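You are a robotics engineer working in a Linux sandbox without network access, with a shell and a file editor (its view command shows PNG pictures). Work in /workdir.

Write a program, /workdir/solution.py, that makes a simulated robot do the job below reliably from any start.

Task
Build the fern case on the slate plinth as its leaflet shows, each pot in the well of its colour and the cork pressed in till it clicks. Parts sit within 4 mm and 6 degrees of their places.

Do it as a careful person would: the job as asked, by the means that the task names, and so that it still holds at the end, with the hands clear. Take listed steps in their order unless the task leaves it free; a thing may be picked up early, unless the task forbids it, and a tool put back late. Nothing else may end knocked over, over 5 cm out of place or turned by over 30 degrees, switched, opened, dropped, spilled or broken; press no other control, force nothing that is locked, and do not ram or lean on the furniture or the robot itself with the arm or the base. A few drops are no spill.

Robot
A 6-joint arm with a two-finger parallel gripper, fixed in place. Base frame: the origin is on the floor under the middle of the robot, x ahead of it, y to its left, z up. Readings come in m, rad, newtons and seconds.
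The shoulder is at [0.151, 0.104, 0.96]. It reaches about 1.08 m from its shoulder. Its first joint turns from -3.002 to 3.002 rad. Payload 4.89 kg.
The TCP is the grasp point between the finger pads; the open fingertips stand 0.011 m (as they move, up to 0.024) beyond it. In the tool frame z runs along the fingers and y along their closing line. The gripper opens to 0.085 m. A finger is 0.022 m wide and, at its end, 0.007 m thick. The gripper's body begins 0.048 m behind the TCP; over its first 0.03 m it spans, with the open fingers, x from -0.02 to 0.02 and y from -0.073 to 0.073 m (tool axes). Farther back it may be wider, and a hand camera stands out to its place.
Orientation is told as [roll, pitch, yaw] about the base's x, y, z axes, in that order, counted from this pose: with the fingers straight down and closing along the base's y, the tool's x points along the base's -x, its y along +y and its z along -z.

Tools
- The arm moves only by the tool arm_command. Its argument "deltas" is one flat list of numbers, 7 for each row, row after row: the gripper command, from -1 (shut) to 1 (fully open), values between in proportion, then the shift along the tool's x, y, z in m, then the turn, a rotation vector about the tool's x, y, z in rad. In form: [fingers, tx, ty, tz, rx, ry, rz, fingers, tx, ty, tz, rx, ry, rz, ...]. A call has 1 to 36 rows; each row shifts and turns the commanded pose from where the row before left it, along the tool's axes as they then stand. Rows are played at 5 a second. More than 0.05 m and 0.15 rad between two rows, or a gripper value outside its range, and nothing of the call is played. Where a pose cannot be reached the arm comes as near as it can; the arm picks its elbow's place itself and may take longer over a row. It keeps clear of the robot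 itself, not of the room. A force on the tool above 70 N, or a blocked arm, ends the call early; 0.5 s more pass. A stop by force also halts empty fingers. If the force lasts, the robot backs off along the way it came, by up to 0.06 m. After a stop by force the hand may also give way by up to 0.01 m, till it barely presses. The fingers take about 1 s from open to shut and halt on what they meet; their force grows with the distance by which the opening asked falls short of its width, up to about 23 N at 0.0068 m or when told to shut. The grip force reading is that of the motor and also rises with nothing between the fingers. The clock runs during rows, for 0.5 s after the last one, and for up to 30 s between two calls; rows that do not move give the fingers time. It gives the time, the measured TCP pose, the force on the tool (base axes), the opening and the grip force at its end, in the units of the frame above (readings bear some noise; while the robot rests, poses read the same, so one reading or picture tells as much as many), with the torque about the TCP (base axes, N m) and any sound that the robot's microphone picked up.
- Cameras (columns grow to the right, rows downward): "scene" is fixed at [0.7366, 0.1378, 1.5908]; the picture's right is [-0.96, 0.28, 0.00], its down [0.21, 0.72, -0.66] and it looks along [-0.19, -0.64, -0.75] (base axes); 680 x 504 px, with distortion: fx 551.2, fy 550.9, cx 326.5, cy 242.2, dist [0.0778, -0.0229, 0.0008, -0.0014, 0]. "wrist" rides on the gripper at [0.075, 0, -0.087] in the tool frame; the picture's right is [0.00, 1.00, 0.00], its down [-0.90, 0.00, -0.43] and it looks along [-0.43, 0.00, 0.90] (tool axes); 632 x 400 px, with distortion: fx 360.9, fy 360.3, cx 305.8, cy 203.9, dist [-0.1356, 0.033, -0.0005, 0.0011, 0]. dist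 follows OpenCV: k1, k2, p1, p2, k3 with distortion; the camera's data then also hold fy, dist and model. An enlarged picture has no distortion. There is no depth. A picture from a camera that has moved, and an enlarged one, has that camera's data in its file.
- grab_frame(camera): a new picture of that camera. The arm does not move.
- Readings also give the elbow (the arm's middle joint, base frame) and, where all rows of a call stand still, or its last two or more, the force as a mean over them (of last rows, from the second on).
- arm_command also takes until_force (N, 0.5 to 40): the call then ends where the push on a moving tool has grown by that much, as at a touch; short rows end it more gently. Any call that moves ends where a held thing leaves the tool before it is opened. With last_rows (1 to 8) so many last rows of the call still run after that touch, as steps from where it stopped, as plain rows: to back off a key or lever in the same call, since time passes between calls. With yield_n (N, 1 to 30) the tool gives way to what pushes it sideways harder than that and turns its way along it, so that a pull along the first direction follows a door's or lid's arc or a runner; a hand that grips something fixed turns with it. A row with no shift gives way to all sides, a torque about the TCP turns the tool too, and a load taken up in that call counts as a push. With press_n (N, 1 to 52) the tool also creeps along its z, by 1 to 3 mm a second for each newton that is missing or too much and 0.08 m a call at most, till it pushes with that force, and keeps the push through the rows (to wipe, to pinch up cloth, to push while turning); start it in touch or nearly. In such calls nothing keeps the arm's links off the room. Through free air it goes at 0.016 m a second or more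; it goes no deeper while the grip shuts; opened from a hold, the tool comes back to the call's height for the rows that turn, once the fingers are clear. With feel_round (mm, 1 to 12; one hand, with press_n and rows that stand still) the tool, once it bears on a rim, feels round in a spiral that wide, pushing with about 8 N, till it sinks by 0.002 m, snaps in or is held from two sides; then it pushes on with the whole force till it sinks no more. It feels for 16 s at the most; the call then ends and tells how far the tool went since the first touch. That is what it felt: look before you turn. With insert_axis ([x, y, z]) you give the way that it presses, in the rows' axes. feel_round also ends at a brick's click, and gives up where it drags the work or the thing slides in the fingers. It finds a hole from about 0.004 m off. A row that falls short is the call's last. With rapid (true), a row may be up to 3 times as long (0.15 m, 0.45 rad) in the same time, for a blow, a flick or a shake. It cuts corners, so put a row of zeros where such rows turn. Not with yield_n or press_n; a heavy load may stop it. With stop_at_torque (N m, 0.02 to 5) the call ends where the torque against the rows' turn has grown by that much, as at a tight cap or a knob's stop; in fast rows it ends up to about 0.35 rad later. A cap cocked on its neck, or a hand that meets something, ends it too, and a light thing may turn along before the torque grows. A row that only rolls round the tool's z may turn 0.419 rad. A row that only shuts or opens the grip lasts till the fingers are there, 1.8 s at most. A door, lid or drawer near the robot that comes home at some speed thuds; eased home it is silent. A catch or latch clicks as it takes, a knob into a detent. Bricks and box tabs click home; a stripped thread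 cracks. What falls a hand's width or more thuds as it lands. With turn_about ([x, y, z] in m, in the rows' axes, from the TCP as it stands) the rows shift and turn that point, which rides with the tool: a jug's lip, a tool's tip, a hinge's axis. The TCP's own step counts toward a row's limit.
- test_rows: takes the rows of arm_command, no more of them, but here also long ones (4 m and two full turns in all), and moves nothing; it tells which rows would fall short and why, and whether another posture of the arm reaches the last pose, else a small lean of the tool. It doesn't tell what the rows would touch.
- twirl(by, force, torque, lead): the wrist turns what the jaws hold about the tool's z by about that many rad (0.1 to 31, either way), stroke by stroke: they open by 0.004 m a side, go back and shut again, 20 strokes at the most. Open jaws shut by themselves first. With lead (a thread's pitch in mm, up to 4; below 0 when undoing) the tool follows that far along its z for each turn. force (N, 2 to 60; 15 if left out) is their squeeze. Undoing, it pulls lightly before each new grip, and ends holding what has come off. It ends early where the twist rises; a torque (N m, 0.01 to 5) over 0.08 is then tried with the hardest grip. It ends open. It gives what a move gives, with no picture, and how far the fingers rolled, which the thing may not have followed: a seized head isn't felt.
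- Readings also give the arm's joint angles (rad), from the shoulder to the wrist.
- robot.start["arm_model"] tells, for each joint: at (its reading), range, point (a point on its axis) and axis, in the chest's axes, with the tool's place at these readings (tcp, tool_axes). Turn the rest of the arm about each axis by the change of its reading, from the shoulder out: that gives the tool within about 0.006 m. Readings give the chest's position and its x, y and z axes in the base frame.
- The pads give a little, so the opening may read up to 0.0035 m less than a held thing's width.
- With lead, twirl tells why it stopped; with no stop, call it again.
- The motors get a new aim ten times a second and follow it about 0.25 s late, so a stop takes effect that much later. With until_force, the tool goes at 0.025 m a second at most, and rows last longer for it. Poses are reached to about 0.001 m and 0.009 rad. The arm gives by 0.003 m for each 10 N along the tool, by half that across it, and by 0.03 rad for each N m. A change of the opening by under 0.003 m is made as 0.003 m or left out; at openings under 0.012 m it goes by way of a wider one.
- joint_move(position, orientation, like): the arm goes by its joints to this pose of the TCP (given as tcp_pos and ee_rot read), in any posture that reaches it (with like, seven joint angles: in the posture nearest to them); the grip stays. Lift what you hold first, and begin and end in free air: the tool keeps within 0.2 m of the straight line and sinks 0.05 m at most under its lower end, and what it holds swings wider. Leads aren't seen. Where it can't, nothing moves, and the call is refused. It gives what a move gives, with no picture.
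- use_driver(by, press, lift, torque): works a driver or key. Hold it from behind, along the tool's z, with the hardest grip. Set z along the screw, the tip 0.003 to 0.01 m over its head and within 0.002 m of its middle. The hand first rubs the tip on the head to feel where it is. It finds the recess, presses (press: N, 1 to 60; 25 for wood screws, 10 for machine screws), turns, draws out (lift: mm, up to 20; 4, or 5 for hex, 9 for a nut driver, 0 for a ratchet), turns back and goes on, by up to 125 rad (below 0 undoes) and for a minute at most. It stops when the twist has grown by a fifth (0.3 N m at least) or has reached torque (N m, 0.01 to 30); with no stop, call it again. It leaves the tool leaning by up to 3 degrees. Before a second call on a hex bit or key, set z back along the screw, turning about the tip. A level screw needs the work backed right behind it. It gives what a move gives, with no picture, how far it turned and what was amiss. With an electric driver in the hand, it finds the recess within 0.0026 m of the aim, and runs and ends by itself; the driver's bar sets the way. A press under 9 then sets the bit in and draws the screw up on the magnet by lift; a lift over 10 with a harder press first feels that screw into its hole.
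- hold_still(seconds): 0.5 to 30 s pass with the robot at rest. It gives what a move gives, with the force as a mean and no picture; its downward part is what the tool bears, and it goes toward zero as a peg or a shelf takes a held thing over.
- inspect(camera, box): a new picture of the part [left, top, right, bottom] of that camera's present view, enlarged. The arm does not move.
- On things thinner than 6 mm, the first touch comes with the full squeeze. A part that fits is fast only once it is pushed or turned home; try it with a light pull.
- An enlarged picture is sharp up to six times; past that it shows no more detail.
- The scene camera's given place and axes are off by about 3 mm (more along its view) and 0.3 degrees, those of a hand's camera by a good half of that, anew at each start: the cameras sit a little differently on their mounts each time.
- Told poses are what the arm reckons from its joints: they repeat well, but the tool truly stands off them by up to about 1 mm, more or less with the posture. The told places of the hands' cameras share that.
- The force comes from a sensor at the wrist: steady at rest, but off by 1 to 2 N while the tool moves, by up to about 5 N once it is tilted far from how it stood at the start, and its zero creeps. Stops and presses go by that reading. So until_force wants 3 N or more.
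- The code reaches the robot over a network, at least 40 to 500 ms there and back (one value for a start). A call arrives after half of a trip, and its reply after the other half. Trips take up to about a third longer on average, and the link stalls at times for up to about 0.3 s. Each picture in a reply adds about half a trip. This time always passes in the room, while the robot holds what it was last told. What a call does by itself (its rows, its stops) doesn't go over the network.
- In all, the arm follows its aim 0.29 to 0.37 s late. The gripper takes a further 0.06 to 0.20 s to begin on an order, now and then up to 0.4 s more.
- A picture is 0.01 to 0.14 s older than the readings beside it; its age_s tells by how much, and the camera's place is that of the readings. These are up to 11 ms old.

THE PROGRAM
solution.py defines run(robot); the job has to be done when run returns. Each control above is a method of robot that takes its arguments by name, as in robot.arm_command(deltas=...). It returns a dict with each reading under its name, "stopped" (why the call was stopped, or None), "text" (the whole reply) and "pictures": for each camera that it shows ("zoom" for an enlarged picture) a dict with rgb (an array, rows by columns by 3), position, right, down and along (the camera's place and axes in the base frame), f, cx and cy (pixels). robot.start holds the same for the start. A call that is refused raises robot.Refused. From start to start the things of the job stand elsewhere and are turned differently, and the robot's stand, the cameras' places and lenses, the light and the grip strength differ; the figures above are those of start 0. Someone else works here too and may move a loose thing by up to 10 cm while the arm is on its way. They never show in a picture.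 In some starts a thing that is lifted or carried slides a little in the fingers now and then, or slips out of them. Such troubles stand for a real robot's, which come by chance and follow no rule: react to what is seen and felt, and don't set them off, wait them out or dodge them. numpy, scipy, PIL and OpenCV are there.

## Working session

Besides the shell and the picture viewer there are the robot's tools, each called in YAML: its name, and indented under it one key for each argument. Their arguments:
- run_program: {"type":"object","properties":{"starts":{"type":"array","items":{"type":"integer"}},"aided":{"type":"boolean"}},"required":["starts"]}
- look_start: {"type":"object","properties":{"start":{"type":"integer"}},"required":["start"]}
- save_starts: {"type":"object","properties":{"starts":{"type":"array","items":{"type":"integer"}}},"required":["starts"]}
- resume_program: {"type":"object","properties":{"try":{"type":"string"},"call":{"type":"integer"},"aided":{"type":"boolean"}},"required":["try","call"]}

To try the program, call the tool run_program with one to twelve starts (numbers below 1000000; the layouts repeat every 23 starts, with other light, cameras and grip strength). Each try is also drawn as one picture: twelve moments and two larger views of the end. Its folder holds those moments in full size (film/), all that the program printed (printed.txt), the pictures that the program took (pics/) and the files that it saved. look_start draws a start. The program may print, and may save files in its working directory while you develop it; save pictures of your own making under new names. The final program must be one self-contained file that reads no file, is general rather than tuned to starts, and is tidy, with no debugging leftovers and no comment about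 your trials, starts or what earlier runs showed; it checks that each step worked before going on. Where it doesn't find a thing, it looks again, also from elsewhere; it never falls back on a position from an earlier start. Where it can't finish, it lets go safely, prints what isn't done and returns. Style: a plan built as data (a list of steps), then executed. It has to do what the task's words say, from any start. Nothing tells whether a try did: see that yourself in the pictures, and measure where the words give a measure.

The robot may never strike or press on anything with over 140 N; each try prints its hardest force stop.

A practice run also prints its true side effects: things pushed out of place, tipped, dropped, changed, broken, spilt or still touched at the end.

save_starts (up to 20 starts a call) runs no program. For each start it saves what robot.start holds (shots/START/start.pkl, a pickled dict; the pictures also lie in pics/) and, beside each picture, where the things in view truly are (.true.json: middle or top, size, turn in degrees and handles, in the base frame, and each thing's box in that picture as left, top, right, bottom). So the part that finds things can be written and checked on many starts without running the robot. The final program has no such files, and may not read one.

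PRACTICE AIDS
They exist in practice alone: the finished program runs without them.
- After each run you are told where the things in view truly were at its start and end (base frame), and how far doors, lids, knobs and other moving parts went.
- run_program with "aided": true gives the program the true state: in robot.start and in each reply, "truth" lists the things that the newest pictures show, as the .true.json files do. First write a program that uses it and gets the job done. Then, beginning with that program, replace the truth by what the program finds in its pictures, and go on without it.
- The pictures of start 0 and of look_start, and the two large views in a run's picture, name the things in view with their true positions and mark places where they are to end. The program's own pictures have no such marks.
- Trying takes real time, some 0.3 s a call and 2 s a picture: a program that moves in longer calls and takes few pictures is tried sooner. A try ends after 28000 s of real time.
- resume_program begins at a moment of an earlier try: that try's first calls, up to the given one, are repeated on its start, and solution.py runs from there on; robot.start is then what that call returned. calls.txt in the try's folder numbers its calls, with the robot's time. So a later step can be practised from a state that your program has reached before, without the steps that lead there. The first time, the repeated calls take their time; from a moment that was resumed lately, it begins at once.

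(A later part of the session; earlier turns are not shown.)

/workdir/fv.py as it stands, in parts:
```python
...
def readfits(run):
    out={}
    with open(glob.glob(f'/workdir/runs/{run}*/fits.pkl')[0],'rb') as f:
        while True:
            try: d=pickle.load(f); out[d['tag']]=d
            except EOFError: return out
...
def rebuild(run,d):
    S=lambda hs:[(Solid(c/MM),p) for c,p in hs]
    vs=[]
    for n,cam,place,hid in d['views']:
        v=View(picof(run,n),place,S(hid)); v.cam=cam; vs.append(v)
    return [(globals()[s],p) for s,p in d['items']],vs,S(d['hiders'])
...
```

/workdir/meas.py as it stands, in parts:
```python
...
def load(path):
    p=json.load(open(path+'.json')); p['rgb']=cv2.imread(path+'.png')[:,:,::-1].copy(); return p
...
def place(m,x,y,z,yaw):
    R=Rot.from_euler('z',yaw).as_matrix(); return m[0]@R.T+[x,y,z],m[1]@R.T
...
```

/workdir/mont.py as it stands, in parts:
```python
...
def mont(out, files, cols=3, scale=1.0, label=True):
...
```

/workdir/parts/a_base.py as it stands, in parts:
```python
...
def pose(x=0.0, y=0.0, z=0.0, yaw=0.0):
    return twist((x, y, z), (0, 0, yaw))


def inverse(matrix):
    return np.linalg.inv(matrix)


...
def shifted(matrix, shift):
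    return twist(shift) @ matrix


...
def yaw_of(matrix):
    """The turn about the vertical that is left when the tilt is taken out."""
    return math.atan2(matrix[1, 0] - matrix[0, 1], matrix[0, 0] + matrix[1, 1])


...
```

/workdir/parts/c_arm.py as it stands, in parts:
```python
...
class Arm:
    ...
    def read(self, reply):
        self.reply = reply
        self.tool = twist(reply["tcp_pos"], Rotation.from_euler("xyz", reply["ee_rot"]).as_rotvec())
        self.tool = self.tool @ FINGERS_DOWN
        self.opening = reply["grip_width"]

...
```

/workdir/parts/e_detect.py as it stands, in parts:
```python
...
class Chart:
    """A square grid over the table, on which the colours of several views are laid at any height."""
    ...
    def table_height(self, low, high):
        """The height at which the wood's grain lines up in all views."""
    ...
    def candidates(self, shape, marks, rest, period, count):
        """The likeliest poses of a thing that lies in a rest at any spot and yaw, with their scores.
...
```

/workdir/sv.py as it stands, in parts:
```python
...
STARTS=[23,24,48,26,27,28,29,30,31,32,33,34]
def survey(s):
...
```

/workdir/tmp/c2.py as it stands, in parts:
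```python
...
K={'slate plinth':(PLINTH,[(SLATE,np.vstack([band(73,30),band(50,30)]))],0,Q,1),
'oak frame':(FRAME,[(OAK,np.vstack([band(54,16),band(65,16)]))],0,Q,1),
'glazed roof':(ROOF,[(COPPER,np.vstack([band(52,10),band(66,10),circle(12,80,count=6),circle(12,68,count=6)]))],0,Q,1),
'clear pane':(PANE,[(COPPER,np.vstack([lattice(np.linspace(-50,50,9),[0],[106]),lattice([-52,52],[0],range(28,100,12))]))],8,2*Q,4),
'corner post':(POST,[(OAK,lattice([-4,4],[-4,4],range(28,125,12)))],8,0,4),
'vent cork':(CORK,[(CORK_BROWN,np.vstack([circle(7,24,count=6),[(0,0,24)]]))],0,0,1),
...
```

```bash
cd /workdir; cat parts/g_job.py; cat solution.py; cat hooks.py; cat sv.py; cat tmp/c2.py
```

```text
# ------------------------------------------------------------------------------ the job

ATTEMPTS = 5
TRUSTED = 0.42
HEADROOM = 30 * MM
LOOK_HEIGHT = 70 * MM
HOVER = 3.5 * MM
TOUCH = 6.0
IN_FINGERS = np.array([2 * MM, 0.7 * MM, 2 * MM, 0.012, 0.04, 0.012])


class Builder:
    def __init__(self, robot):
        self.arm = Arm(robot)
        self.linkage = self.arm.linkage
        self.cameras = Cameras(self.arm)
        self.room = self.planner = None
        self.move = None       # the move whose part is in the fingers
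        self.held = None       # that part's pose in the tool's frame

    # --- getting about

    def carried(self):
        """An upright frame at the lowest end of the hand or of what it holds, in the tool's frame."""
        if self.move is None:
            return pose(z=24 * MM) @ FINGERS_DOWN
        return self.held

    def reachable(self, tool):
        return self.linkage.within_reach(tool, (tool @ self.carried())[:3, 3])

    def upright_path(self, tool, start, end, spacing=30 * MM):
        heights = np.linspace(start, end, math.ceil(abs(end - start) / spacing) + 1)[1:]
        return [self.reachable(raised(tool, height)) for height in heights]

    def go(self, poses, **options):
        """Moves through free air."""
        stopped = self.arm.follow(poses, **options)
        self.track()
        if stopped:
            raise Setback(f"the arm was {stopped}")

    def track(self):
        if self.move:
            self.move.thing.place = self.arm.tool @ self.held

    def travel(self, target):
        """Rises above all things on the table, crosses over and comes down to the target."""
        carried, start = self.carried(), self.arm.aim
        level = self.room.highest(self.move and self.move.thing) + HEADROOM
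        rise, fall = (max(0.0, level - (tool @ carried)[2, 3]) for tool in (start, target))
        ends = raised(start, rise), raised(target, fall)
        distance, angle = gap(*ends)
        turn = abs(self.linkage.roll(start) - self.linkage.roll(target))
        shares = np.linspace(0, 1, math.ceil(max(distance / 0.035, max(angle, turn) / 0.12)) + 1)[1:]
        crossing = [self.reachable(tool) for tool in self.linkage.swing(*ends, carried, shares)]
        self.go(self.upright_path(start, 0, rise) + crossing + self.upright_path(target, fall, 0))

    def lower(self, target, force=TOUCH, spacing=4 * MM):
        """Goes straight down to the target or till it touches; tells how far above it ended."""
        height = self.arm.aim[2, 3] - self.reachable(target)[2, 3]
        self.arm.follow(self.upright_path(target, height, 0, spacing), pause=0, until_force=force)
        self.track()
        return self.arm.tool[2, 3] - self.reachable(target)[2, 3]

    def viewpoint(self, point, distance, yaw, pitch=0.0):
        """The pose of the tool whose camera faces a point."""
        tool = pose(yaw=yaw) @ twist(turn=(0, pitch, 0)) @ FINGERS_DOWN
        tool = shifted(tool, point - apply(tool @ self.cameras.mount, (0, 0, distance)))
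        return self.linkage.within_reach(tool, point)

    # --- measuring

    def calibrate(self):
        """Measures the plinth from five sides, which also shows how both cameras truly sit."""
        room, cameras = self.room, self.cameras
        plinth = room.plinth
        top = apply(plinth.place, (0, 0, PLINTH_TOP * MM))
        bearing, views = self.linkage.bearing(top), []
        for turn, pitch, distance in ((1.9, 0, 0.3), (0, 0.4, 0.3), (0, -0.35, 0.34), (0, 0, 0.3), (-1.9, 0, 0.3)):
            self.travel(self.viewpoint(top, distance, bearing + turn, pitch))
            views.append(cameras.look("wrist", plinth.cloud))
        plinth.place = cameras.calibrate_wrist(views, plinth.place, room.hiders(plinth))
        room.table = plinth.place[2, 3]
        for thing in room.others(plinth):
            thing.place = raised(thing.place, room.table - self.rough_table)
        view = cameras.look("scene", plinth.cloud)
        for spread, pivot in (((6 * MM, 6 * MM, 0, 0, 0, 0.005), plinth.place),
                              ((3 * MM, 3 * MM, 5 * MM, 0.005, 0.005, 0.005), None)):
            found = fit([(PLINTH, plinth.place)], [view], spread, view.place if pivot is None else pivot,
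                        room.hiders(plinth))
            cameras.scene = view.place = inverse(found.motion) @ view.place

    def measure_waiting(self, thing):
        """Measures a part where it waits; tells whether it is there."""
        view = self.cameras.look("wrist", shifted_cloud(thing, 10 * MM))
        spread = (3 * MM, 3 * MM, 0, 0, 0, 0.05 * bool(thing.shape.period))
        found = fit([(thing.shape, thing.place)], [view], spread, thing.place, self.room.hiders(thing))
        if found.support >= TRUSTED:
            thing.place = found.motion @ thing.place
        return found.support >= TRUSTED

    def look_at(self, thing):
        """Both cameras' views of a part at the case, with the case measured anew in each."""
        room = self.room
        case = [member for member in room.case() if member is not thing]
        points = np.vstack([thing.cloud, *(member.cloud for member in case)])
        points = points[np.linalg.norm(points - thing.place[:3, 3], axis=1) < 0.11]
        wrist, scene = (self.cameras.look(camera, points) for camera in ("wrist", "scene"))
        self.track()
        for view in wrist, scene:
            found = fit([(member.shape, member.place) for member in case], [view], (MM, MM, 0, 0, 0, 0.004),
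                        room.plinth.place, room.hiders(*case))
            if found.support < TRUSTED:
                continue
            if view is wrist:
                for member in case:
                    member.place = found.motion @ member.place
            else:
                scene.place = inverse(found.motion) @ scene.place
        return [wrist, scene]

    def measure_held(self, step):
        """Measures how the part sits in the fingers, and how its guides stand."""
        thing, grip = self.move.thing, self.move.grip
        views = self.look_at(thing)
        for guide in self.room.guides(step):
            found = fit([(guide.shape, guide.place)], views, guide.kind.play, guide.place, self.room.hiders(guide))
            if found.support >= TRUSTED:
                guide.place = found.motion @ guide.place
        spread = IN_FINGERS * [1, 1, 1, 1, 1, 3 if grip.kind.turns > 4 and thing.shape.period else 1]
        fits = [fit([(thing.shape, thing.place)], views, spread * doubt, thing.place @ grip.hold,
                    self.room.hiders(thing)) for doubt in (1, np.array([3, 1, 3, 2, 3, 2]))]
        found = fits[1] if fits[1].support > fits[0].support + 0.05 else fits[0]
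        if found.support < TRUSTED:
            raise Setback("it can't be made out in the fingers")
        self.held = inverse(self.arm.tool) @ found.motion @ thing.place
        self.track()

    def measure_seated(self, thing, goal):
        """Measures a part that should be in its seat; tells how far off and how askew it is."""
        seat_on_plinth = inverse(self.room.plinth.place) @ goal
        views = self.look_at(thing)
        found = fit([(thing.shape, thing.place)], views, (MM, MM, 2 * MM, 0.015, 0.015, 0.015),
                    thing.place @ twist(thing.shape.middle), self.room.hiders(thing))
        if found.support < TRUSTED:
            raise Setback("it isn't seen in its seat")
        thing.place = found.motion @ thing.place
        middle = twist(thing.shape.middle)
        return gap(thing.place @ middle, self.room.plinth.place @ seat_on_plinth @ middle)

    # --- one step

    def choose(self, step):
        goal = self.room.plinth.place @ step.seat
        moves = [self.planner.move(thing, goal, step.kind.entry * MM) for thing in self.room.waiting(step.kind)]
        if not any(moves):
            raise Setback("no grip is free and within reach")
        return min(filter(None, moves), key=lambda move: move.cost)

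    def pick(self, move):
        arm, thing, grip = self.arm, move.thing, move.grip
        arm.fingers(grip.opening)
        self.travel(raised(thing.place @ grip.tool, LOOK_HEIGHT))
        if not self.measure_waiting(thing):
            raise Setback("it isn't where it was")
        tool = thing.place @ grip.tool
        above = (thing.shape.high[2] - thing.kind.floor * MM) + 6 * MM
        self.go(self.upright_path(tool, LOOK_HEIGHT + 10 * MM, above, 15 * MM))
        if self.lower(tool, spacing=5 * MM) > 2 * MM:
            self.go(self.upright_path(arm.aim, 0, LOOK_HEIGHT))
            raise Setback("the fingers met something on their way down")
        arm.fingers(0)
        if not 0.8 < arm.opening / (thing.kind.width * MM) < 1.25:
            width = arm.opening
            arm.fingers(max(grip.opening, width + 2 * FINGER_GAP))
            raise Setback(f"the fingers closed to {width / MM:.1f} mm")
        self.move, self.held = move, inverse(arm.tool) @ thing.place
        self.go(self.upright_path(arm.aim, 0, 30 * MM, 10 * MM), pause=0)

    def aim(self, goal, height=0.0):
        """The pose of the tool that holds the part at a height over a goal."""
        return raised(goal, height) @ inverse(self.held)

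    def line_up(self, step, seat):
        """Brings the part just over its seat, till the pictures show it there; gives the tool's pose."""
        thing, kind = self.move.thing, step.kind
        foot = thing.shape.cloud[thing.shape.cloud[:, 2] < 2 * MM]
        for attempt in range(8):
            goal = raised(self.room.mouth(step) @ seat, kind.entry * MM + HOVER)
            upright = self.aim(goal)
            target = self.reachable(upright)
            path = self.arm.run_up(target, goal[:3, 3]) if attempt and kind.stand else [target]
            if self.arm.follow(path, until_force=TOUCH):
                self.go(self.upright_path(self.arm.aim, 0, 15 * MM))
                self.measure_held(step)
                continue
            self.track()
            self.measure_held(step)
            off = apply(inverse(self.room.mouth(step) @ seat) @ thing.place, foot) - foot
            self.off = off
            if np.all(np.abs(off[:, :2]) < np.array(kind.tolerance) * MM * (1 + 0.1 * attempt)):
                self.arm.aim = target
                return upright
        raise Setback("it can't be lined up with its seat")

    def insert(self, step, move):
        plinth, entry = self.room.plinth, step.kind.entry * MM
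        seat = move.thing.seat = inverse(plinth.place) @ move.goal
        self.travel(self.aim(move.goal, entry + 25 * MM))
        self.measure_held(step)
        for _ in range(4):
            upright = self.line_up(step, seat)
            move.goal = plinth.place @ seat
            self.lower(raised(upright, move.goal[2, 3] - move.thing.place[2, 3] - 4 * MM))
            above = move.thing.middle[2] - apply(move.goal, move.thing.shape.middle)[2]
            self.above = above
            if above < (entry - MM if step.clicks else 2.5 * MM):
                return
            self.go(self.upright_path(upright, above - entry - HOVER, 8 * MM, 10 * MM))
            self.measure_held(step)
        raise Setback("it doesn't go into its seat")

    def press(self, move):
        self.lower(raised(self.arm.aim, -25 * MM), force=30, spacing=2 * MM)

    def release(self):
        self.arm.fingers(self.move.grip.opening)
        self.move = None
        self.go(self.upright_path(self.arm.aim, 0, LOOK_HEIGHT, 18 * MM))

    def carry_out(self, step):
        move = self.choose(step)
        self.pick(move)
        self.insert(step, move)
        if step.clicks:
            self.press(move)
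        self.release()
        distance, angle = self.measure_seated(move.thing, move.goal)
        if distance > 2.5 * MM or angle > 4 * DEG:
            raise Setback(f"it sits {distance / MM:.1f} mm and {angle / DEG:.1f} degrees off")
        move.thing.step = step


def shifted_cloud(thing, margin):
    low, high = thing.shape.low - margin, thing.shape.high + margin
    return apply(thing.place, list(itertools.product(*zip(low, high))))


import sys, glob, pickle
for _f in sorted(glob.glob('/workdir/parts/[a-z]_*.py'))+['/workdir/hooks.py']: exec(compile(open(_f).read(),_f,'exec'))
traced(Builder,'carry_out'); traced(Builder,'pick'); traced(Builder,'insert',lambda s,r,*a:'above %.1f'%(s.above*1e3)); traced(Builder,'release')
traced(Builder,'choose',lambda s,m,*a:'az %.0f lean %.0f off %.0f cost %.1f'%(m.grip.azimuth/DEG,m.grip.lean/DEG,m.grip.offset,m.cost))
traced(Builder,'measure_held',lambda s,r,*a:'grip %s goal %s'%(show(inverse(s.move.grip.hold)@s.move.grip.tool@s.held@s.move.grip.hold),show(inverse(s.move.goal)@s.move.thing.place)))
traced(Builder,'line_up',lambda s,r,*a:np.abs(s.off).max(0).round(5)*1e3)
traced(Builder,'lower',lambda s,r,*a:round(r*1e3,1))
traced(Builder,'measure_seated',lambda s,r,t,g:'%s %.1f mm %.1f deg'%(show(inverse(g)@t.place),r[0]*1e3,r[1]/DEG))
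KN={'fern pot':FERN,'nerve plant pot':NERVE_PLANT,'moss pot':MOSS,'corner post':CORNER_POST,'clear pane':CLEAR_PANE,'oak frame':OAK_FRAME,'glazed roof':GLAZED_ROOF,'vent cork':VENT_CORK}
def run(robot):
    robot=Spy(robot); b=Builder(robot); room=b.room=Room(.74); b.rough_table=.74; b.planner=Planner(room,b.linkage)
    for t in robot.start['truth']:
        P=pose(*t['centre'][:2],t['foot_top_z'][0]+(.0005 if 'post' in t['name'] else 0),t['yaw']*DEG)
        if t['name']=='slate plinth': room.plinth=Thing(PLINTH,P); room.things.append(room.plinth)
        elif t['name'] in KN:
            k=KN[t['name']]; room.things.append(Thing(k.shape,P,k))
            if k.stand: room.things.append(Thing(k.stand,pose(*t['centre'][:2],.74,t['yaw']*DEG)))
    b.calibrate()
    for step in make_plan({FERN:WELLS[1],NERVE_PLANT:WELLS[2],MOSS:WELLS[0]}):
        for k in range(3):
            try: b.carry_out(step); break
            except Setback as e:
                print(step.label,str(e)[:70]); log('SETBACK',e)
                if b.move and b.arm.opening>1.5*MM: return
                thing=b.chosen.thing; was=b.was; b.move=None; b.arm.fingers(.06)
                b.cameras.look('wrist'); b.cameras.look('scene',apply(was,square(150,30)*MM))
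                b.travel(b.viewpoint(was[:3,3],.38,b.linkage.bearing(was[:3,3]))); b.cameras.look('wrist')
                ts=[t for t in robot.last_truth if KN.get(t['name']) is step.kind and all(np.linalg.norm(np.array(t['centre'])-o.middle)>.008 for o in room.others(thing) if o.kind is step.kind)]
                print(np.round(was[:3,3],3),[(t['centre'],t['yaw'],t['tilt']) for t in ts])
                if not ts or ts[0]['tilt']>5: return
                t=ts[0]; thing.place=pose(*t['centre'][:2],room.table+t['foot_top_z'][0]-.74,t['yaw']*DEG)
        else: return
    print('all done')
_pick=Builder.pick
def pick(s,m): s.chosen=m; s.was=m.thing.place; _pick(s,m)
Builder.pick=pick
# dev only: logging wrappers, executed after the parts
import os
LOG=open('log.txt','w')
def log(*a): print(*a,file=LOG,flush=True)
def show(T): return '(%.2f %.2f %.2f | %.2f %.2f %.2f)'%(*(T[:3,3]*1000),*np.degrees(turn_of(T)))
SN={id(v):k for k,v in list(globals().items()) if isinstance(v,Shape)}
def overlay(view,items,hiders=(),scale=1.5):
    im=cv2.resize(view.image[:,:,::-1].astype(np.uint8),None,fx=scale,fy=scale,interpolation=cv2.INTER_CUBIC)
    for shape,place in items:
        t=Trace(view,shape,place,[*hiders,*bodies_of((s,p) for s,p in items if p is not place)])
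        if not len(t.points): continue
        for u in (t.pixels(inverse(view.place)@place)+.5)*scale-.5: cv2.circle(im,(int(round(u[0]*8)),int(round(u[1]*8))),8,(0,255,0),-1,cv2.LINE_AA,3)
    return im
_fit=fit; NF=[0]; CALL=[0]
def fit(items,views,spread,pivot,hiders=()):
    f=_fit(items,views,spread,pivot,hiders); NF[0]+=1; who=sys._getframe(1).f_code.co_name
    if who=='<listcomp>': who=sys._getframe(2).f_code.co_name
    log('   fit%03d %s %s x%d v%s %s sup %.2f n %d'%(NF[0],who,SN.get(id(items[-1][0])),len(items),[getattr(v,'n',0) for v in views],show(inverse(pivot)@f.motion@pivot),f.support,f.count))
    pickle.dump(dict(items=[(SN.get(id(s)),p) for s,p in items],views=[(getattr(v,'n',0),getattr(v,'cam',''),v.place,[(s.corners,p) for s,p in v.hiders]) for v in views],spread=spread,pivot=pivot,hiders=[(s.corners,p) for s,p in hiders],motion=f.motion,tag=NF[0]),FITS); FITS.flush()
    return f
FITS=open('fits.pkl','wb')
_look=Cameras.look
def look(self,camera,points=None):
    v=_look(self,camera,points); v.n=CALL[0]; v.cam=camera; return v
Cameras.look=look
class Spy:
    def __init__(s,robot): s._r=robot; s.start=robot.start; s.Refused=robot.Refused; s.truth={}; s.note(robot.start)
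    def note(s,r):
        if 'truth' in r: s.last_truth=r['truth']
    def __getattr__(s,name):
        f=getattr(s._r,name)
        def g(**k):
            r=f(**k); CALL[0]+=1; s.note(r)
            if name not in('inspect','grab_frame'):
                extra={x:r[x] for x in r if x not in ('stopped','text','t','tcp_pos','ee_rot','force','ft_torque','grip_width','grip_force','joint angles','elbow',"joints allow a turn about the tool's z of",'chest position','chest axes','truth','pictures','mean force')}
                log(' c%d %s n%d %s t%.0f p%s r%s F%s T%s w%.4f %s %s'%(CALL[0],name[:3],len(k.get('deltas',[]))//7,{a:b for a,b in k.items() if a!='deltas'} or '',r['t'],r['tcp_pos'],r['ee_rot'],r['force'],r['ft_torque'],r['grip_width'],(r['stopped'] or '')[:110],extra or ''))
            return r
        return g
def traced(cls,name,after=None):
    f=getattr(cls,name)
    def g(self,*a,**k):
        log('>',name,*[getattr(x,'label','') for x in a])
        r=f(self,*a,**k)
        if after: log('  =',name,after(self,r,*a))
        return r
    setattr(cls,name,g)
# dev: survey datasets (runs/013_*)
exec(open('/workdir/dv.py').read())
STARTS=[23,24,48,26,27,28,29,30,31,32,33,34]
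def survey(s):
    d=pickle.load(open(f'/workdir/runs/013_start{s}/survey.pkl','rb')); L=Linkage(d['start']); vs=[]; truth=[]
    for cam,p,tool,op,tr in d['data']:
        hid=[(x,tool) for x in finger_solids(round(op/MM))]
        vs.append(View(p,place_of(p),hid+(L.bodies(tool) if cam=='scene' else [])))
        for t in tr+d['start']['truth']:
            if not any(t['name']==u['name'] and np.linalg.norm(np.subtract(t['centre'],u['centre']))<.01 for u in truth): truth.append(t)
    return vs,truth,L
exec(open('/workdir/sv.py').read())
def potm(c): return [(c,np.vstack([circle(15,12,count=8),circle(16,24,count=8),circle(18,36,count=8)])),(GREEN,np.vstack([circle(8,48,count=5),circle(10,54,count=5)]))]
Q=QUARTER
K={'slate plinth':(PLINTH,[(SLATE,np.vstack([band(73,30),band(50,30)]))],0,Q,1),
'oak frame':(FRAME,[(OAK,np.vstack([band(54,16),band(65,16)]))],0,Q,1),
'glazed roof':(ROOF,[(COPPER,np.vstack([band(52,10),band(66,10),circle(12,80,count=6),circle(12,68,count=6)]))],0,Q,1),
'clear pane':(PANE,[(COPPER,np.vstack([lattice(np.linspace(-50,50,9),[0],[106]),lattice([-52,52],[0],range(28,100,12))]))],8,2*Q,4),
'corner post':(POST,[(OAK,lattice([-4,4],[-4,4],range(28,125,12)))],8,0,4),
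'vent cork':(CORK,[(CORK_BROWN,np.vstack([circle(7,24,count=6),[(0,0,24)]]))],0,0,1),
'fern pot':(POT,potm(TERRACOTTA),0,0,1),'nerve plant pot':(POT,potm(WHITE),0,0,1),'moss pot':(POT,potm(BLUE),0,0,1)}
for s in STARTS:
    vs,tr,L=survey(s); t0=time.time(); e,a=vs[-1].eye,vs[-1].place[:3,2]; c=e+a*(.76-e[2])/a[2]
    z=Chart(vs[:6],c,.45,6*MM).table_height(.55,.95); t1=time.time()
    ch=Chart(vs,c,.75); out,walls=ch.table_top(z); o=[]
    for n,(sh,marks,h,per,cnt) in K.items():
        cs=ch.candidates(sh,marks,pose(z=z+h*MM),per,cnt+3); T=[t for t in tr if t['name']==n]
        d=[min(np.linalg.norm(P[:2,3]-t['centre'][:2]) for t in T) for _,P in cs]
        good=[c_[0] for c_,x in zip(cs,d) if x<.009]; bad=[c_[0] for c_,x in zip(cs,d) if x>=.009]
        o.append('%s %s%.2f/%.2f'%(n.split()[-1][:2] if 'pot' not in n else n[:2],'' if len(good)==cnt else 'MISS',min(good,default=0),max(bad,default=0)))
    print(s,'%.3f'%z,*o,[(round(math.degrees(math.atan2(n[1],n[0]))),round(float(x),2)) for n,x in walls],'%.1f %.1f'%(t1-t0,time.time()-t1))
```

```bash
cd /workdir; cat dv.py fv.py mont.py; ls runs | tail -20; ls runs/013_start23; ls shots; python3 -c "
import pickle
d=pickle.load(open('runs/013_start23/survey.pkl','rb'))
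for t in d['start']['truth']: print(t)
print(d['start'].keys())
"
```

```text
# dev helpers on top of the parts
import glob, json, pickle, time, sys
for _f in sorted(glob.glob('/workdir/parts/[a-z]_*.py')): exec(compile(open(_f).read(),_f,'exec'))
from mont import mont
def loadpic(path):
    p=json.load(open(path+'.json')); p['rgb']=cv2.imread(path+'.png')[:,:,::-1].copy(); return p
def told(p): return frame_of(p['position'],[p['right'],p['down'],p['along']])
NOM=frame_of([0.075,0,-0.087],[[0,1,0],[-0.9028,0,-0.43],[-0.43,0,0.9028]])
def overlay(view,items,scale=2,crop=False,hiders=()):
    im=cv2.resize(view.image[:,:,::-1].astype(np.uint8),None,fx=scale,fy=scale,interpolation=cv2.INTER_CUBIC); allp=[]
    for k,(shape,place) in enumerate(items):
        t=Trace(view,shape,place,hiders)
        if not len(t.points): continue
        px=(t.pixels(inverse(view.place)@place)+.5)*scale-.5; allp.append(px)
        for u in px: cv2.circle(im,(int(round(u[0]*8)),int(round(u[1]*8))),8,[(0,255,0),(255,0,255),(255,255,0)][k%3],-1,cv2.LINE_AA,3)
    if crop and allp:
        px=np.vstack(allp); lo=np.maximum(px.min(0)-25,0).astype(int); hi=(px.max(0)+25).astype(int); im=im[lo[1]:hi[1],lo[0]:hi[0]]
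    return im
def show(T): return '(%.1f %.1f %.1f | yaw %.2f tilt %.2f)'%(*(T[:3,3]*1000),math.degrees(yaw_of(T)),math.degrees(tilt_of(T)))
# usage: fv.py run tag...   -> tmp/f.png ; also importable helpers
exec(open('/workdir/dv.py').read())
def readfits(run):
    out={}
    with open(glob.glob(f'/workdir/runs/{run}*/fits.pkl')[0],'rb') as f:
        while True:
            try: d=pickle.load(f); out[d['tag']]=d
            except EOFError: return out
@functools.lru_cache(None)
def picmap(run):
    folder=glob.glob(f'/workdir/runs/{run}*/')[0]
    calls=[int(l.split()[0]) for l in open(folder+'calls.txt') if 'inspect' in l or 'grab_frame' in l]
    files=sorted((f for f in glob.glob(folder+'pics/*.png') if '/000_' not in f),key=lambda f:int(f.split('/')[-1].split('_')[0]))
    return dict(zip(calls,files))
def picof(run,n): return loadpic(picmap(run)[n][:-4])
def rebuild(run,d):
    S=lambda hs:[(Solid(c/MM),p) for c,p in hs]
    vs=[]
    for n,cam,place,hid in d['views']:
        v=View(picof(run,n),place,S(hid)); v.cam=cam; vs.append(v)
    return [(globals()[s],p) for s,p in d['items']],vs,S(d['hiders'])
def draw(items,v,hid,scale=1):
    return overlay(v,items,scale,False,hid)
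if __name__=='__main__':
    run=sys.argv[1]; F=readfits(run); ims=[]
    for t in sys.argv[2:]:
        d=F[int(t)]; items,vs,hid=rebuild(run,d)
        for v in vs:
            its=[(s,d['motion']@p) for s,p in items]
            im=cv2.resize(v.image[:,:,::-1].astype(np.uint8),None,fx=1,fy=1)
            for s,p in its:
                tr=Trace(v,s,p,[*hid,*bodies_of((a,b) for a,b in its if b is not p)])
                if len(tr.points):
                    for u in tr.pixels(inverse(v.place)@p): cv2.circle(im,(int(round(u[0]*8)),int(round(u[1]*8))),8,(0,255,0),-1,cv2.LINE_AA,3)
            cv2.putText(im,t,(4,16),0,0.6,(0,255,255),2); ims.append(im)
    mont('/workdir/tmp/f.png',ims,min(len(ims),2 if len(ims)==4 else 3))
import sys, cv2, numpy as np
def mont(out, files, cols=3, scale=1.0, label=True):
    ims=[cv2.imread(f) if isinstance(f,str) else f for f in files]
    if scale!=1: ims=[cv2.resize(i,None,fx=scale,fy=scale,interpolation=cv2.INTER_AREA if scale<1 else cv2.INTER_CUBIC) for i in ims]
    h=max(i.shape[0] for i in ims); w=max(i.shape[1] for i in ims)
    rows=(len(ims)+cols-1)//cols
    M=np.zeros((rows*h,cols*w,3),np.uint8)
    for k,i in enumerate(ims):
        r,c=divmod(k,cols); M[r*h:r*h+i.shape[0],c*w:c*w+i.shape[1]]=i
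        if label and isinstance(files[k],str): cv2.putText(M,files[k].split('/')[-1][:-4],(c*w+4,r*h+14),0,0.5,(0,255,255),1)
    cv2.imwrite(out,M)
if __name__=='__main__':
    mont(sys.argv[1], sys.argv[4:], int(sys.argv[2]), float(sys.argv[3]))
012_start10
012_start11
012_start25
012_start5
012_start6
012_start7
012_start8
012_start9
013_start23
013_start24
013_start26
013_start27
013_start28
013_start29
013_start30
013_start31
013_start32
013_start33
013_start34
013_start48
calls.txt
film
film.png
pics
printed.txt
solution.py
survey.pkl
0
1
10
11
2
3
4
5
6
7
8
9
{'name': 'slate plinth', 'centre': [0.641, -0.497, 0.755], 'size': [0.16, 0.16, 0.031], 'yaw': 73.0, 'tilt': 0, 'foot_top_z': [0.74, 0.771]}
{'name': 'fern pot', 'centre': [0.314, -0.705, 0.778], 'size': [0.037, 0.037, 0.076], 'yaw': -166.0, 'tilt': 0, 'foot_top_z': [0.74, 0.816]}
{'name': 'nerve plant pot', 'centre': [0.223, -0.572, 0.778], 'size': [0.037, 0.037, 0.076], 'yaw': 168.0, 'tilt': 0, 'foot_top_z': [0.74, 0.816]}
{'name': 'moss pot', 'centre': [0.384, -0.801, 0.769], 'size': [0.037, 0.037, 0.058], 'yaw': 151.0, 'tilt': 0, 'foot_top_z': [0.74, 0.798]}
{'name': 'corner post', 'centre': [0.704, -0.194, 0.819], 'size': [0.018, 0.018, 0.14], 'yaw': -58.0, 'tilt': 0, 'foot_top_z': [0.748, 0.889]}
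{'name': 'corner post', 'centre': [0.662, -0.22, 0.819], 'size': [0.018, 0.018, 0.14], 'yaw': -148.0, 'tilt': 0, 'foot_top_z': [0.748, 0.889]}
{'name': 'corner post', 'centre': [0.619, -0.247, 0.819], 'size': [0.018, 0.018, 0.14], 'yaw': -148.0, 'tilt': 0, 'foot_top_z': [0.748, 0.889]}
{'name': 'corner post', 'centre': [0.577, -0.273, 0.819], 'size': [0.018, 0.018, 0.14], 'yaw': 122.0, 'tilt': 0, 'foot_top_z': [0.748, 0.889]}
{'name': 'clear pane', 'centre': [0.835, -0.252, 0.803], 'size': [0.11, 0.003, 0.11], 'yaw': -49.0, 'tilt': 0, 'foot_top_z': [0.748, 0.858]}
{'name': 'clear pane', 'centre': [0.802, -0.281, 0.803], 'size': [0.11, 0.003, 0.11], 'yaw': -49.0, 'tilt': 0, 'foot_top_z': [0.748, 0.858]}
{'name': 'clear pane', 'centre': [0.769, -0.311, 0.803], 'size': [0.11, 0.003, 0.11], 'yaw': -49.0, 'tilt': 0, 'foot_top_z': [0.748, 0.858]}
{'name': 'clear pane', 'centre': [0.736, -0.34, 0.803], 'size': [0.11, 0.003, 0.11], 'yaw': -49.0, 'tilt': 0, 'foot_top_z': [0.748, 0.858]}
{'name': 'oak frame', 'centre': [0.385, -0.539, 0.748], 'size': [0.142, 0.142, 0.016], 'yaw': -136.0, 'tilt': 0, 'foot_top_z': [0.74, 0.756]}
{'name': 'glazed roof', 'centre': [0.516, -0.716, 0.78], 'size': [0.144, 0.144, 0.08], 'yaw': -150.0, 'tilt': 0, 'foot_top_z': [0.74, 0.82]}
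{'name': 'vent cork', 'centre': [0.352, -0.875, 0.753], 'size': [0.026, 0.026, 0.026], 'yaw': -35.0, 'tilt': 0, 'foot_top_z': [0.74, 0.765]}
{'name': 'post holder', 'centre': [0.641, -0.233, 0.753], 'size': [0.2, 0.056, 0.026], 'yaw': -148.0, 'tilt': 0, 'foot_top_z': [0.74, 0.766]}
dict_keys(['stopped', 'text', 't', 'tcp_pos', 'ee_rot', 'force', 'ft_torque', 'grip_width', 'grip_force', 'joint angles', 'elbow', 'chest position', 'chest axes', 'truth', 'pictures', 'arm_model'])
```

View /workdir/start0/pics/000_scene.png

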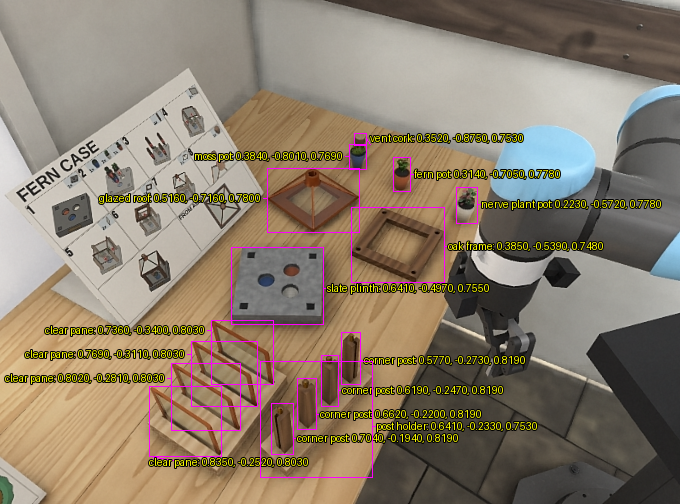

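```bash
cd /workdir; cat > tmp/c3.py <<'E'
exec(open('/workdir/tmp/c2.py').read().split('for s in STARTS')[0])
for s in map(int,sys.argv[1:]):
    vs,tr,L=survey(s); e,a=vs[-1].eye,vs[-1].place[:3,2]; c=e+a*(.76-e[2])/a[2]
    z=Chart(vs[:6],c,.45,6*MM).table_height(.55,.95)
    ch=Chart(vs,c,.75); print(s,z,c.round(2))
    for n,(sh,marks,h,per,cnt) in K.items():
        cs=ch.candidates(sh,marks,pose(z=z+h*MM),per,cnt+4); T=[t for t in tr if t['name']==n]
        d=[min(np.linalg.norm(P[:2,3]-t['centre'][:2]) for t in T) for _,P in cs]
        print('  ',n,' '.join('%.2f:%s'%(c_[0],'%.0f'%(x*1e3) if x<.03 else '(%.2f,%.2f)'%tuple(c_[1][:2,3])) for c_,x in zip(cs,d)))
    mont('/workdir/tmp/a.png',[v.image[:,:,::-1].astype(np.uint8) for v in vs],3,0.75)
E
python3 tmp/c3.py 48 24 34
```

```text
48 0.7450000000000002 [ 0.6  -0.6   0.76]
   slate plinth 0.75:4 0.40:(0.23,-0.23) 0.30:(1.00,-1.27) 0.30:(0.05,-0.31) 0.29:(0.06,-0.31)
   oak frame 0.57:5 0.40:(0.56,-0.68) 0.24:(0.44,-0.64) 0.23:(0.46,-0.62) 0.23:(0.78,-0.29)
   glazed roof 0.55:2 0.33:(0.40,-0.54) 0.25:(0.50,-0.62) 0.20:(0.97,-0.31) 0.20:(0.97,-0.32)
   clear pane 0.53:10 0.48:2 0.47:10 0.46:4 0.41:9 0.33:(0.50,-0.61) 0.33:(0.71,-0.27) 0.33:16
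   corner post 0.67:6 0.60:7 0.60:4 0.55:5 0.40:(0.35,-0.46) 0.26:(1.15,0.05) 0.24:(0.59,-0.95) 0.23:(1.09,0.02)
   vent cork 0.82:10 0.48:(0.38,-0.78) 0.46:(0.60,-0.67) 0.45:(0.73,-0.75) 0.41:(0.77,-0.91)
   fern pot 0.34:1 0.08:(0.70,-0.51) 0.03:(-0.13,-1.33) 0.03:(-0.13,-1.33) 0.03:(0.55,-0.60)
   nerve plant pot 0.30:(1.13,-0.23) 0.26:2 0.23:(0.64,-1.32) 0.22:(1.32,-0.73) 0.20:(0.63,-1.18)
   moss pot 0.21:1 0.14:(0.75,-0.50) 0.07:(0.11,-0.21) 0.06:(0.05,-0.21) 0.04:(1.27,-0.65)
24 0.7420000000000002 [ 0.58 -0.46  0.76]
   slate plinth 0.70:5 0.41:(-0.08,-1.13) 0.33:(0.37,-0.00) 0.33:(0.56,-1.12) 0.33:(0.58,-1.12)
   oak frame 0.52:9 0.32:(0.61,-0.56) 0.25:(0.79,-0.18) 0.25:(0.50,-0.51) 0.22:(0.82,-0.15)
   glazed roof 0.55:4 0.27:(0.44,-0.42) 0.18:(0.92,-0.23) 0.18:(0.53,-0.51) 0.18:(0.92,-0.21)
   clear pane 0.46:6 0.42:7 0.36:7 0.35:5 0.32:(0.77,-0.17) 0.31:(0.80,-0.09) 0.30:(0.81,-0.07) 0.29:21
   corner post 0.46:6 0.44:3 0.39:6 0.34:22 0.28:(1.18,0.15) 0.25:(0.38,-0.37) 0.25:(1.14,0.13) 0.23:(0.39,-0.35)
   vent cork 0.63:7 0.50:(0.74,-0.66) 0.46:(0.65,-0.56) 0.39:(0.72,0.28) 0.39:(0.43,-0.34)
   fern pot 0.27:3 0.09:(0.62,-0.29) 0.04:(0.68,-0.59) 0.03:(0.64,-0.49) 0.03:(1.31,-1.18)
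   nerve plant pot 0.26:(1.16,-0.12) 0.20:(-0.14,-1.18) 0.18:(1.30,-0.05) 0.17:3 0.17:(0.30,-1.18)
   moss pot 0.19:4 0.14:(0.66,-0.30) 0.08:(0.10,-0.21) 0.08:(0.08,-0.20) 0.08:(0.06,-0.21)
34 0.7420000000000002 [ 0.57 -0.55  0.76]
   slate plinth 0.68:11 0.45:(1.23,-1.21) 0.40:(-0.09,-1.20) 0.38:(0.25,-0.07) 0.37:(0.28,-0.10)
   oak frame 0.58:8 0.34:(0.52,-0.59) 0.24:(0.39,-0.37) 0.22:(0.40,-0.43) 0.22:(0.51,-0.46)
   glazed roof 0.54:3 0.23:(0.43,-0.40) 0.20:(0.95,-0.23) 0.19:(0.45,-0.69) 0.16:(0.57,-0.53)
   clear pane 0.49:5 0.46:5 0.42:5 0.41:22 0.38:19 0.33:6 0.32:20 0.32:29
   corner post 0.60:7 0.51:9 0.49:10 0.46:1 0.28:(0.39,-0.33) 0.25:(0.45,-0.41) 0.23:(1.16,0.13) 0.22:(1.14,0.12)
   vent cork 0.80:8 0.45:(0.50,-0.62) 0.41:(0.78,-0.77) 0.39:(0.65,-0.13) 0.37:(0.49,-0.38)
   fern pot 0.35:4 0.08:(0.69,-0.45) 0.07:(0.69,-0.43) 0.04:(0.58,-0.54) 0.03:(0.47,-0.57)
   nerve plant pot 0.26:(1.13,-0.16) 0.25:(-0.10,-1.26) 0.25:(-0.15,-1.22) 0.24:4 0.21:(-0.15,-1.26)
   moss pot 0.22:3 0.14:(0.73,-0.46) 0.09:(1.14,-0.81) 0.08:(1.16,-0.79) 0.06:(1.14,-1.06)
```

View /workdir/tmp/a.png

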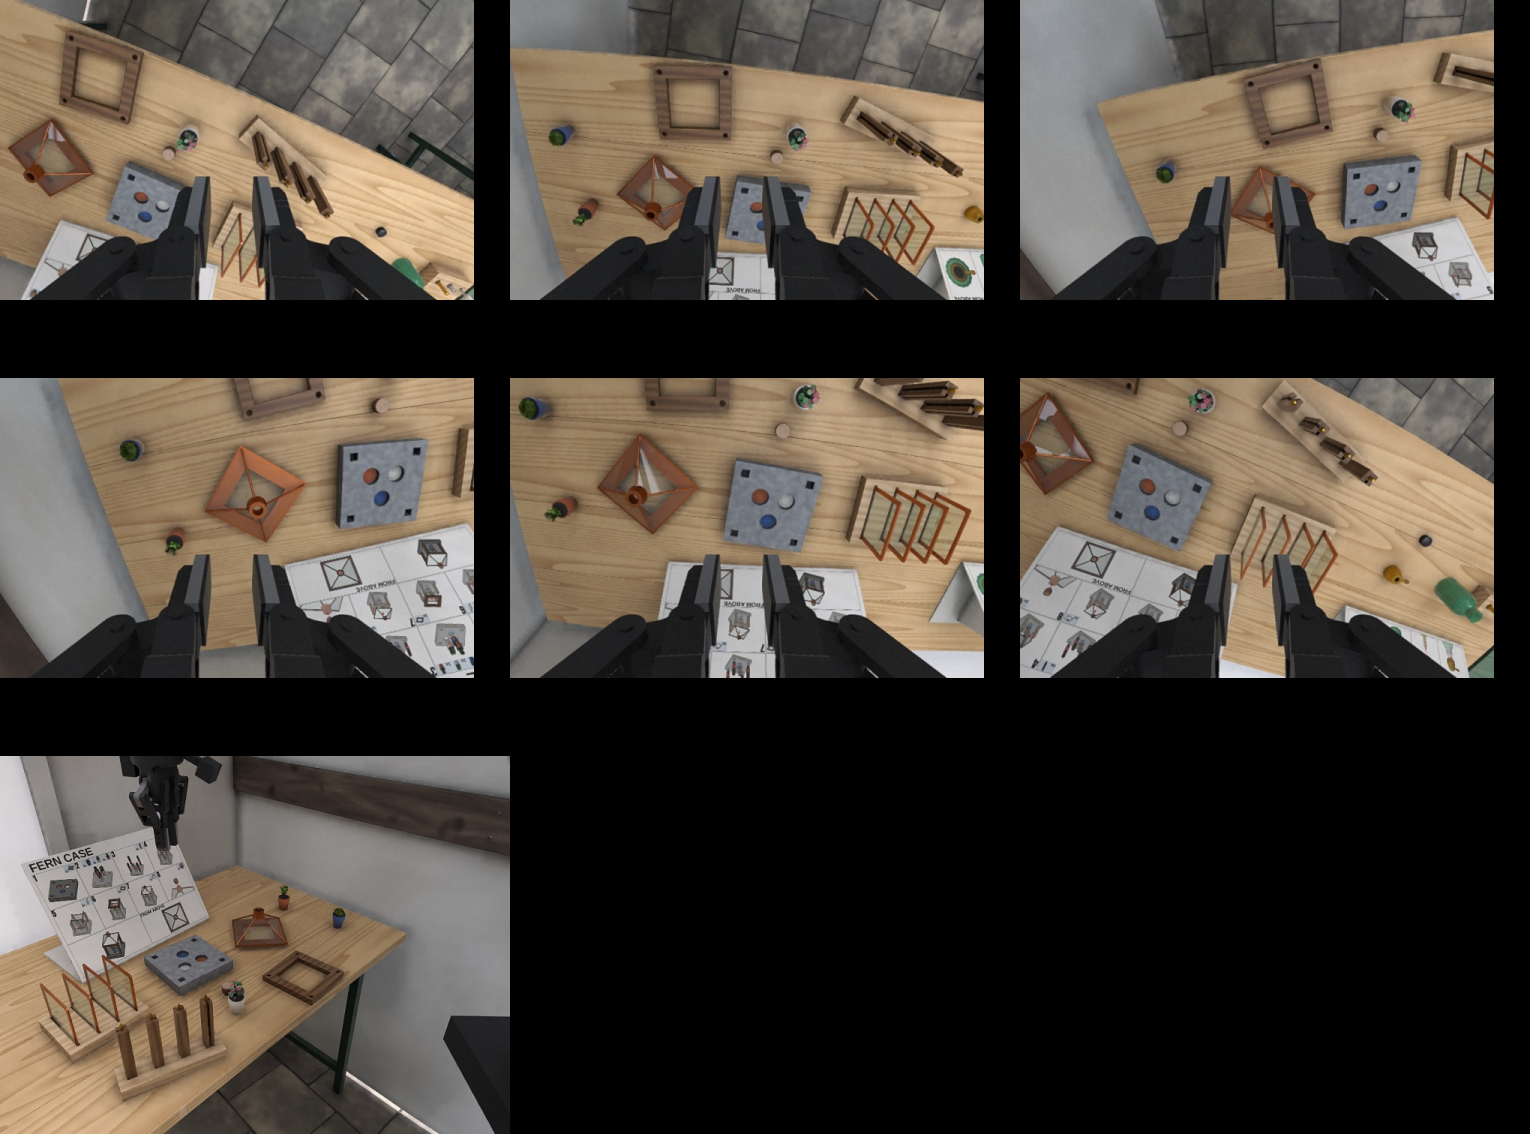

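```bash
cd /workdir; df -h . | tail -1; du -sh runs; ls pics | head; ls runs/00[1-6]*/pics | head -40; cat runs/013_start23/solution.py | tail -25
```

```text
/dev/vda        252G  2.7G   79G   4% /
1.2G	runs
runs/002_start0/pics:
000_scene.json
000_scene.png
000_wrist.json
000_wrist.png
001_zoom.json
001_zoom.png
002_zoom.json
002_zoom.png
003_zoom.json
003_zoom.png
004_zoom.json
004_zoom.png
005_zoom.json
005_zoom.png
006_zoom.json
006_zoom.png
007_zoom.json
007_zoom.png
008_zoom.json
008_zoom.png
009_zoom.json
009_zoom.png
010_zoom.json
010_zoom.png
011_zoom.json
011_zoom.png
012_zoom.json
012_zoom.png

runs/003_start0/pics:
000_scene.json
000_scene.png
000_wrist.json
000_wrist.png
003_zoom.json
003_zoom.png
006_zoom.json
006_zoom.png
009_zoom.json
import sys, glob, pickle
for _f in sorted(glob.glob('/workdir/parts/[a-z]_*.py')): exec(compile(open(_f).read(),_f,'exec'))
def run(robot):
    arm=Arm(robot); cam=Cameras(arm); L=arm.linkage; data=[]
    eye,along=cam.scene[:3,3],cam.scene[:3,2]
    focus=eye+along*(L.base[2]-.2-eye[2])/along[2]; a=math.atan2(*(focus-L.base)[1::-1])
    arm.fingers(0.02); arm.follow([raised(arm.tool,L.base[2]+.2-arm.tool[2,3])])
    for r,az in ((.48,.45),(.48,.15),(.48,-.15),(.68,-.15),(.68,.15),(.68,.45)):
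        T=shifted(pose(yaw=a+az)@pose(r,0,.2),L.base)@FINGERS_DOWN
        arm.follow([T]); r=robot.grab_frame(camera='wrist'); p=r['pictures']['wrist']
        data.append(('wrist',p,place_of(p)@inverse(cam.told_mount),arm.opening,r['truth']))
    r=robot.grab_frame(camera='scene'); data.append(('scene',r['pictures']['scene'],data[-1][2],arm.opening,r['truth']))
    pickle.dump(dict(data=data,start=robot.start),open('survey.pkl','wb'))
```

View /workdir/shots/5/pics/000_wrist.png

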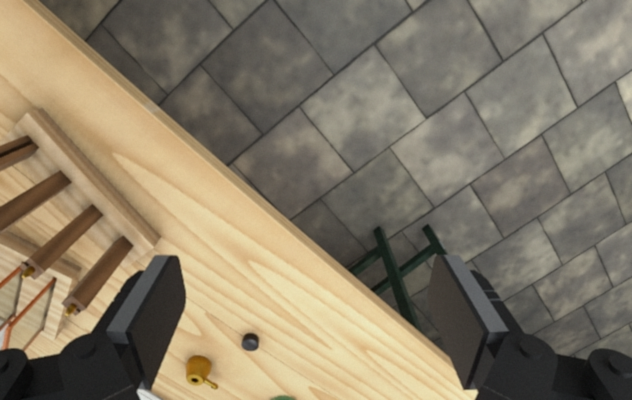

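```bash
cd /workdir; cat > tmp/q1.py <<'E'
exec(open('/workdir/fv.py').read().split("if __name__")[0])
import re
ims=[]
for run in ['012_start5','012_start6','012_start7','012_start8','012_start25','012_start11','012_start10']:
    F=readfits(run)
    tags=[int(m.group(1)) for m in re.finditer(r'fit(\d+) measure_waiting POST',open(f'/workdir/runs/{run}/log.txt').read())]
    for t in tags:
        d=F[t]; items,vs,hid=rebuild(run,d); P=d['motion']@items[0][1]
        t0=time.time(); out=[]
        P0=shifted(P,(.003,-.003,0))@pose(yaw=.2)
        for k in range(12):
            Q=P0@pose(yaw=k*math.pi/6)
            f=fit([(POST,Q)],vs,(4*MM,4*MM,0,0,0,.15),Q,hid); R=inverse(P)@f.motion@Q
            out.append((f.support,round(math.degrees(yaw_of(R))),np.linalg.norm(R[:3,3])*1e3,f.count))
        out.sort(reverse=True)
        print(run,t,' '.join('%.2f:%d(%.1f)n%d'%o for o in out[:5]),'%.1f'%(time.time()-t0))
        if len(ims)<6 and t==tags[0]: ims.append(vs[0].image[:,:,::-1].astype(np.uint8))
mont('/workdir/tmp/a.png',ims,3,0.8)
E
python3 tmp/q1.py
```

```text
012_start5 46 0.85:0(0.0)n96 0.77:90(0.0)n96 0.66:-6(1.0)n143 0.61:99(1.4)n143 0.61:99(1.4)n143 0.4
012_start5 62 0.67:-90(0.0)n96 0.60:6(1.0)n142 0.57:-99(1.5)n143 0.52:-9(1.6)n111 0.50:96(1.1)n179 0.4
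012_start5 94 0.88:0(0.0)n131 0.88:0(0.0)n131 0.83:-90(0.0)n96 0.82:90(0.0)n131 0.75:180(0.0)n96 0.4
012_start5 110 0.90:0(0.0)n131 0.85:90(0.0)n96 0.84:-90(0.0)n131 0.77:180(0.0)n96 0.74:-6(0.9)n179 0.4
012_start6 46 0.87:0(0.0)n131 0.82:90(0.0)n96 0.81:-90(0.0)n131 0.74:-180(0.0)n96 0.71:-7(1.2)n179 0.4
012_start6 66 0.81:0(0.0)n96 0.72:-90(0.0)n96 0.66:-96(0.8)n142 0.57:10(1.7)n142 0.57:90(0.0)n131 0.4
012_start6 82 0.75:0(0.0)n96 0.67:-90(0.0)n96 0.60:-96(1.0)n142 0.57:9(1.4)n142 0.52:90(0.0)n131 0.4
012_start6 106 0.80:0(0.0)n131 0.73:90(0.0)n96 0.65:-180(0.0)n96 0.65:-8(1.3)n179 0.64:-82(1.3)n179 0.4
012_start7 46 0.86:0(0.0)n131 0.79:90(0.0)n131 0.71:-180(0.0)n96 0.69:8(1.3)n179 0.64:82(1.3)n179 0.4
012_start7 66 0.88:0(0.0)n131 0.82:-90(0.0)n131 0.81:90(0.0)n96 0.73:180(0.0)n96 0.68:-7(1.3)n179 0.4
012_start7 82 0.77:0(0.0)n96 0.60:99(1.6)n143 0.59:-7(1.3)n143 0.56:-90(0.0)n131 0.52:82(1.0)n111 0.4
012_start7 102 0.78:0(0.0)n96 0.69:-90(0.0)n96 0.62:-97(1.0)n142 0.60:9(1.3)n142 0.57:9(1.3)n142 0.3
012_start8 46 0.83:0(0.0)n131 0.81:90(0.0)n96 0.77:-90(0.0)n131 0.67:-8(1.2)n179 0.61:-82(1.3)n179 0.3
012_start8 58 0.85:0(0.0)n96 0.77:90(0.0)n96 0.69:-5(0.7)n143 0.60:101(1.9)n143 0.59:-90(0.0)n131 0.4
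012_start8 74 0.73:0(0.0)n96 0.65:-90(0.0)n96 0.57:8(1.4)n143 0.56:-98(1.4)n143 0.51:90(0.0)n131 0.4
012_start8 98 0.87:0(0.0)n131 0.83:-90(0.0)n96 0.81:90(0.0)n131 0.75:180(0.0)n96 0.73:85(0.8)n179 0.3
012_start25 50 0.88:0(0.0)n131 0.82:-90(0.0)n96 0.81:90(0.0)n131 0.73:180(0.0)n96 0.71:84(0.9)n179 0.4
012_start25 66 0.88:0(0.0)n123 0.82:90(0.0)n92 0.82:-90(0.0)n123 0.74:180(0.0)n92 0.71:-6(1.0)n173 0.3
012_start25 90 0.78:0(0.0)n96 0.66:90(0.0)n101 0.56:98(1.4)n142 0.56:98(1.4)n142 0.55:-7(1.4)n143 0.4
012_start25 106 0.77:0(0.0)n96 0.68:-90(0.0)n96 0.56:-96(1.1)n142 0.56:10(1.4)n142 0.56:10(1.4)n142 0.3
012_start11 46 0.84:0(0.0)n131 0.80:-90(0.0)n96 0.78:90(0.0)n131 0.72:-180(0.0)n96 0.67:8(1.3)n179 0.4
012_start11 58 0.87:0(0.0)n131 0.82:90(0.0)n96 0.81:-90(0.0)n131 0.74:180(0.0)n96 0.69:-7(1.2)n179 0.4
012_start11 74 0.78:0(0.0)n96 0.70:90(0.0)n96 0.65:96(1.0)n142 0.57:-10(1.5)n143 0.54:-90(0.0)n131 0.4
012_start11 90 0.71:-90(0.0)n96 0.64:6(1.0)n142 0.58:-100(1.5)n143 0.54:-10(1.6)n111 0.52:96(1.1)n179 0.4
012_start10 46 0.85:0(0.0)n96 0.76:90(0.0)n96 0.66:97(1.1)n142 0.63:-7(1.1)n142 0.60:-90(0.0)n131 0.4
012_start10 58 0.66:-90(0.0)n96 0.60:7(1.2)n143 0.59:-98(1.2)n143 0.54:-7(1.3)n111 0.53:90(0.0)n131 0.4
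012_start10 78 0.86:0(0.0)n131 0.85:-90(0.0)n96 0.80:90(0.0)n131 0.77:-180(0.0)n96 0.69:7(1.2)n179 0.4
012_start10 90 0.87:0(0.0)n131 0.83:90(0.0)n96 0.80:-90(0.0)n131 0.74:180(0.0)n96 0.69:-8(1.3)n179 0.4
```

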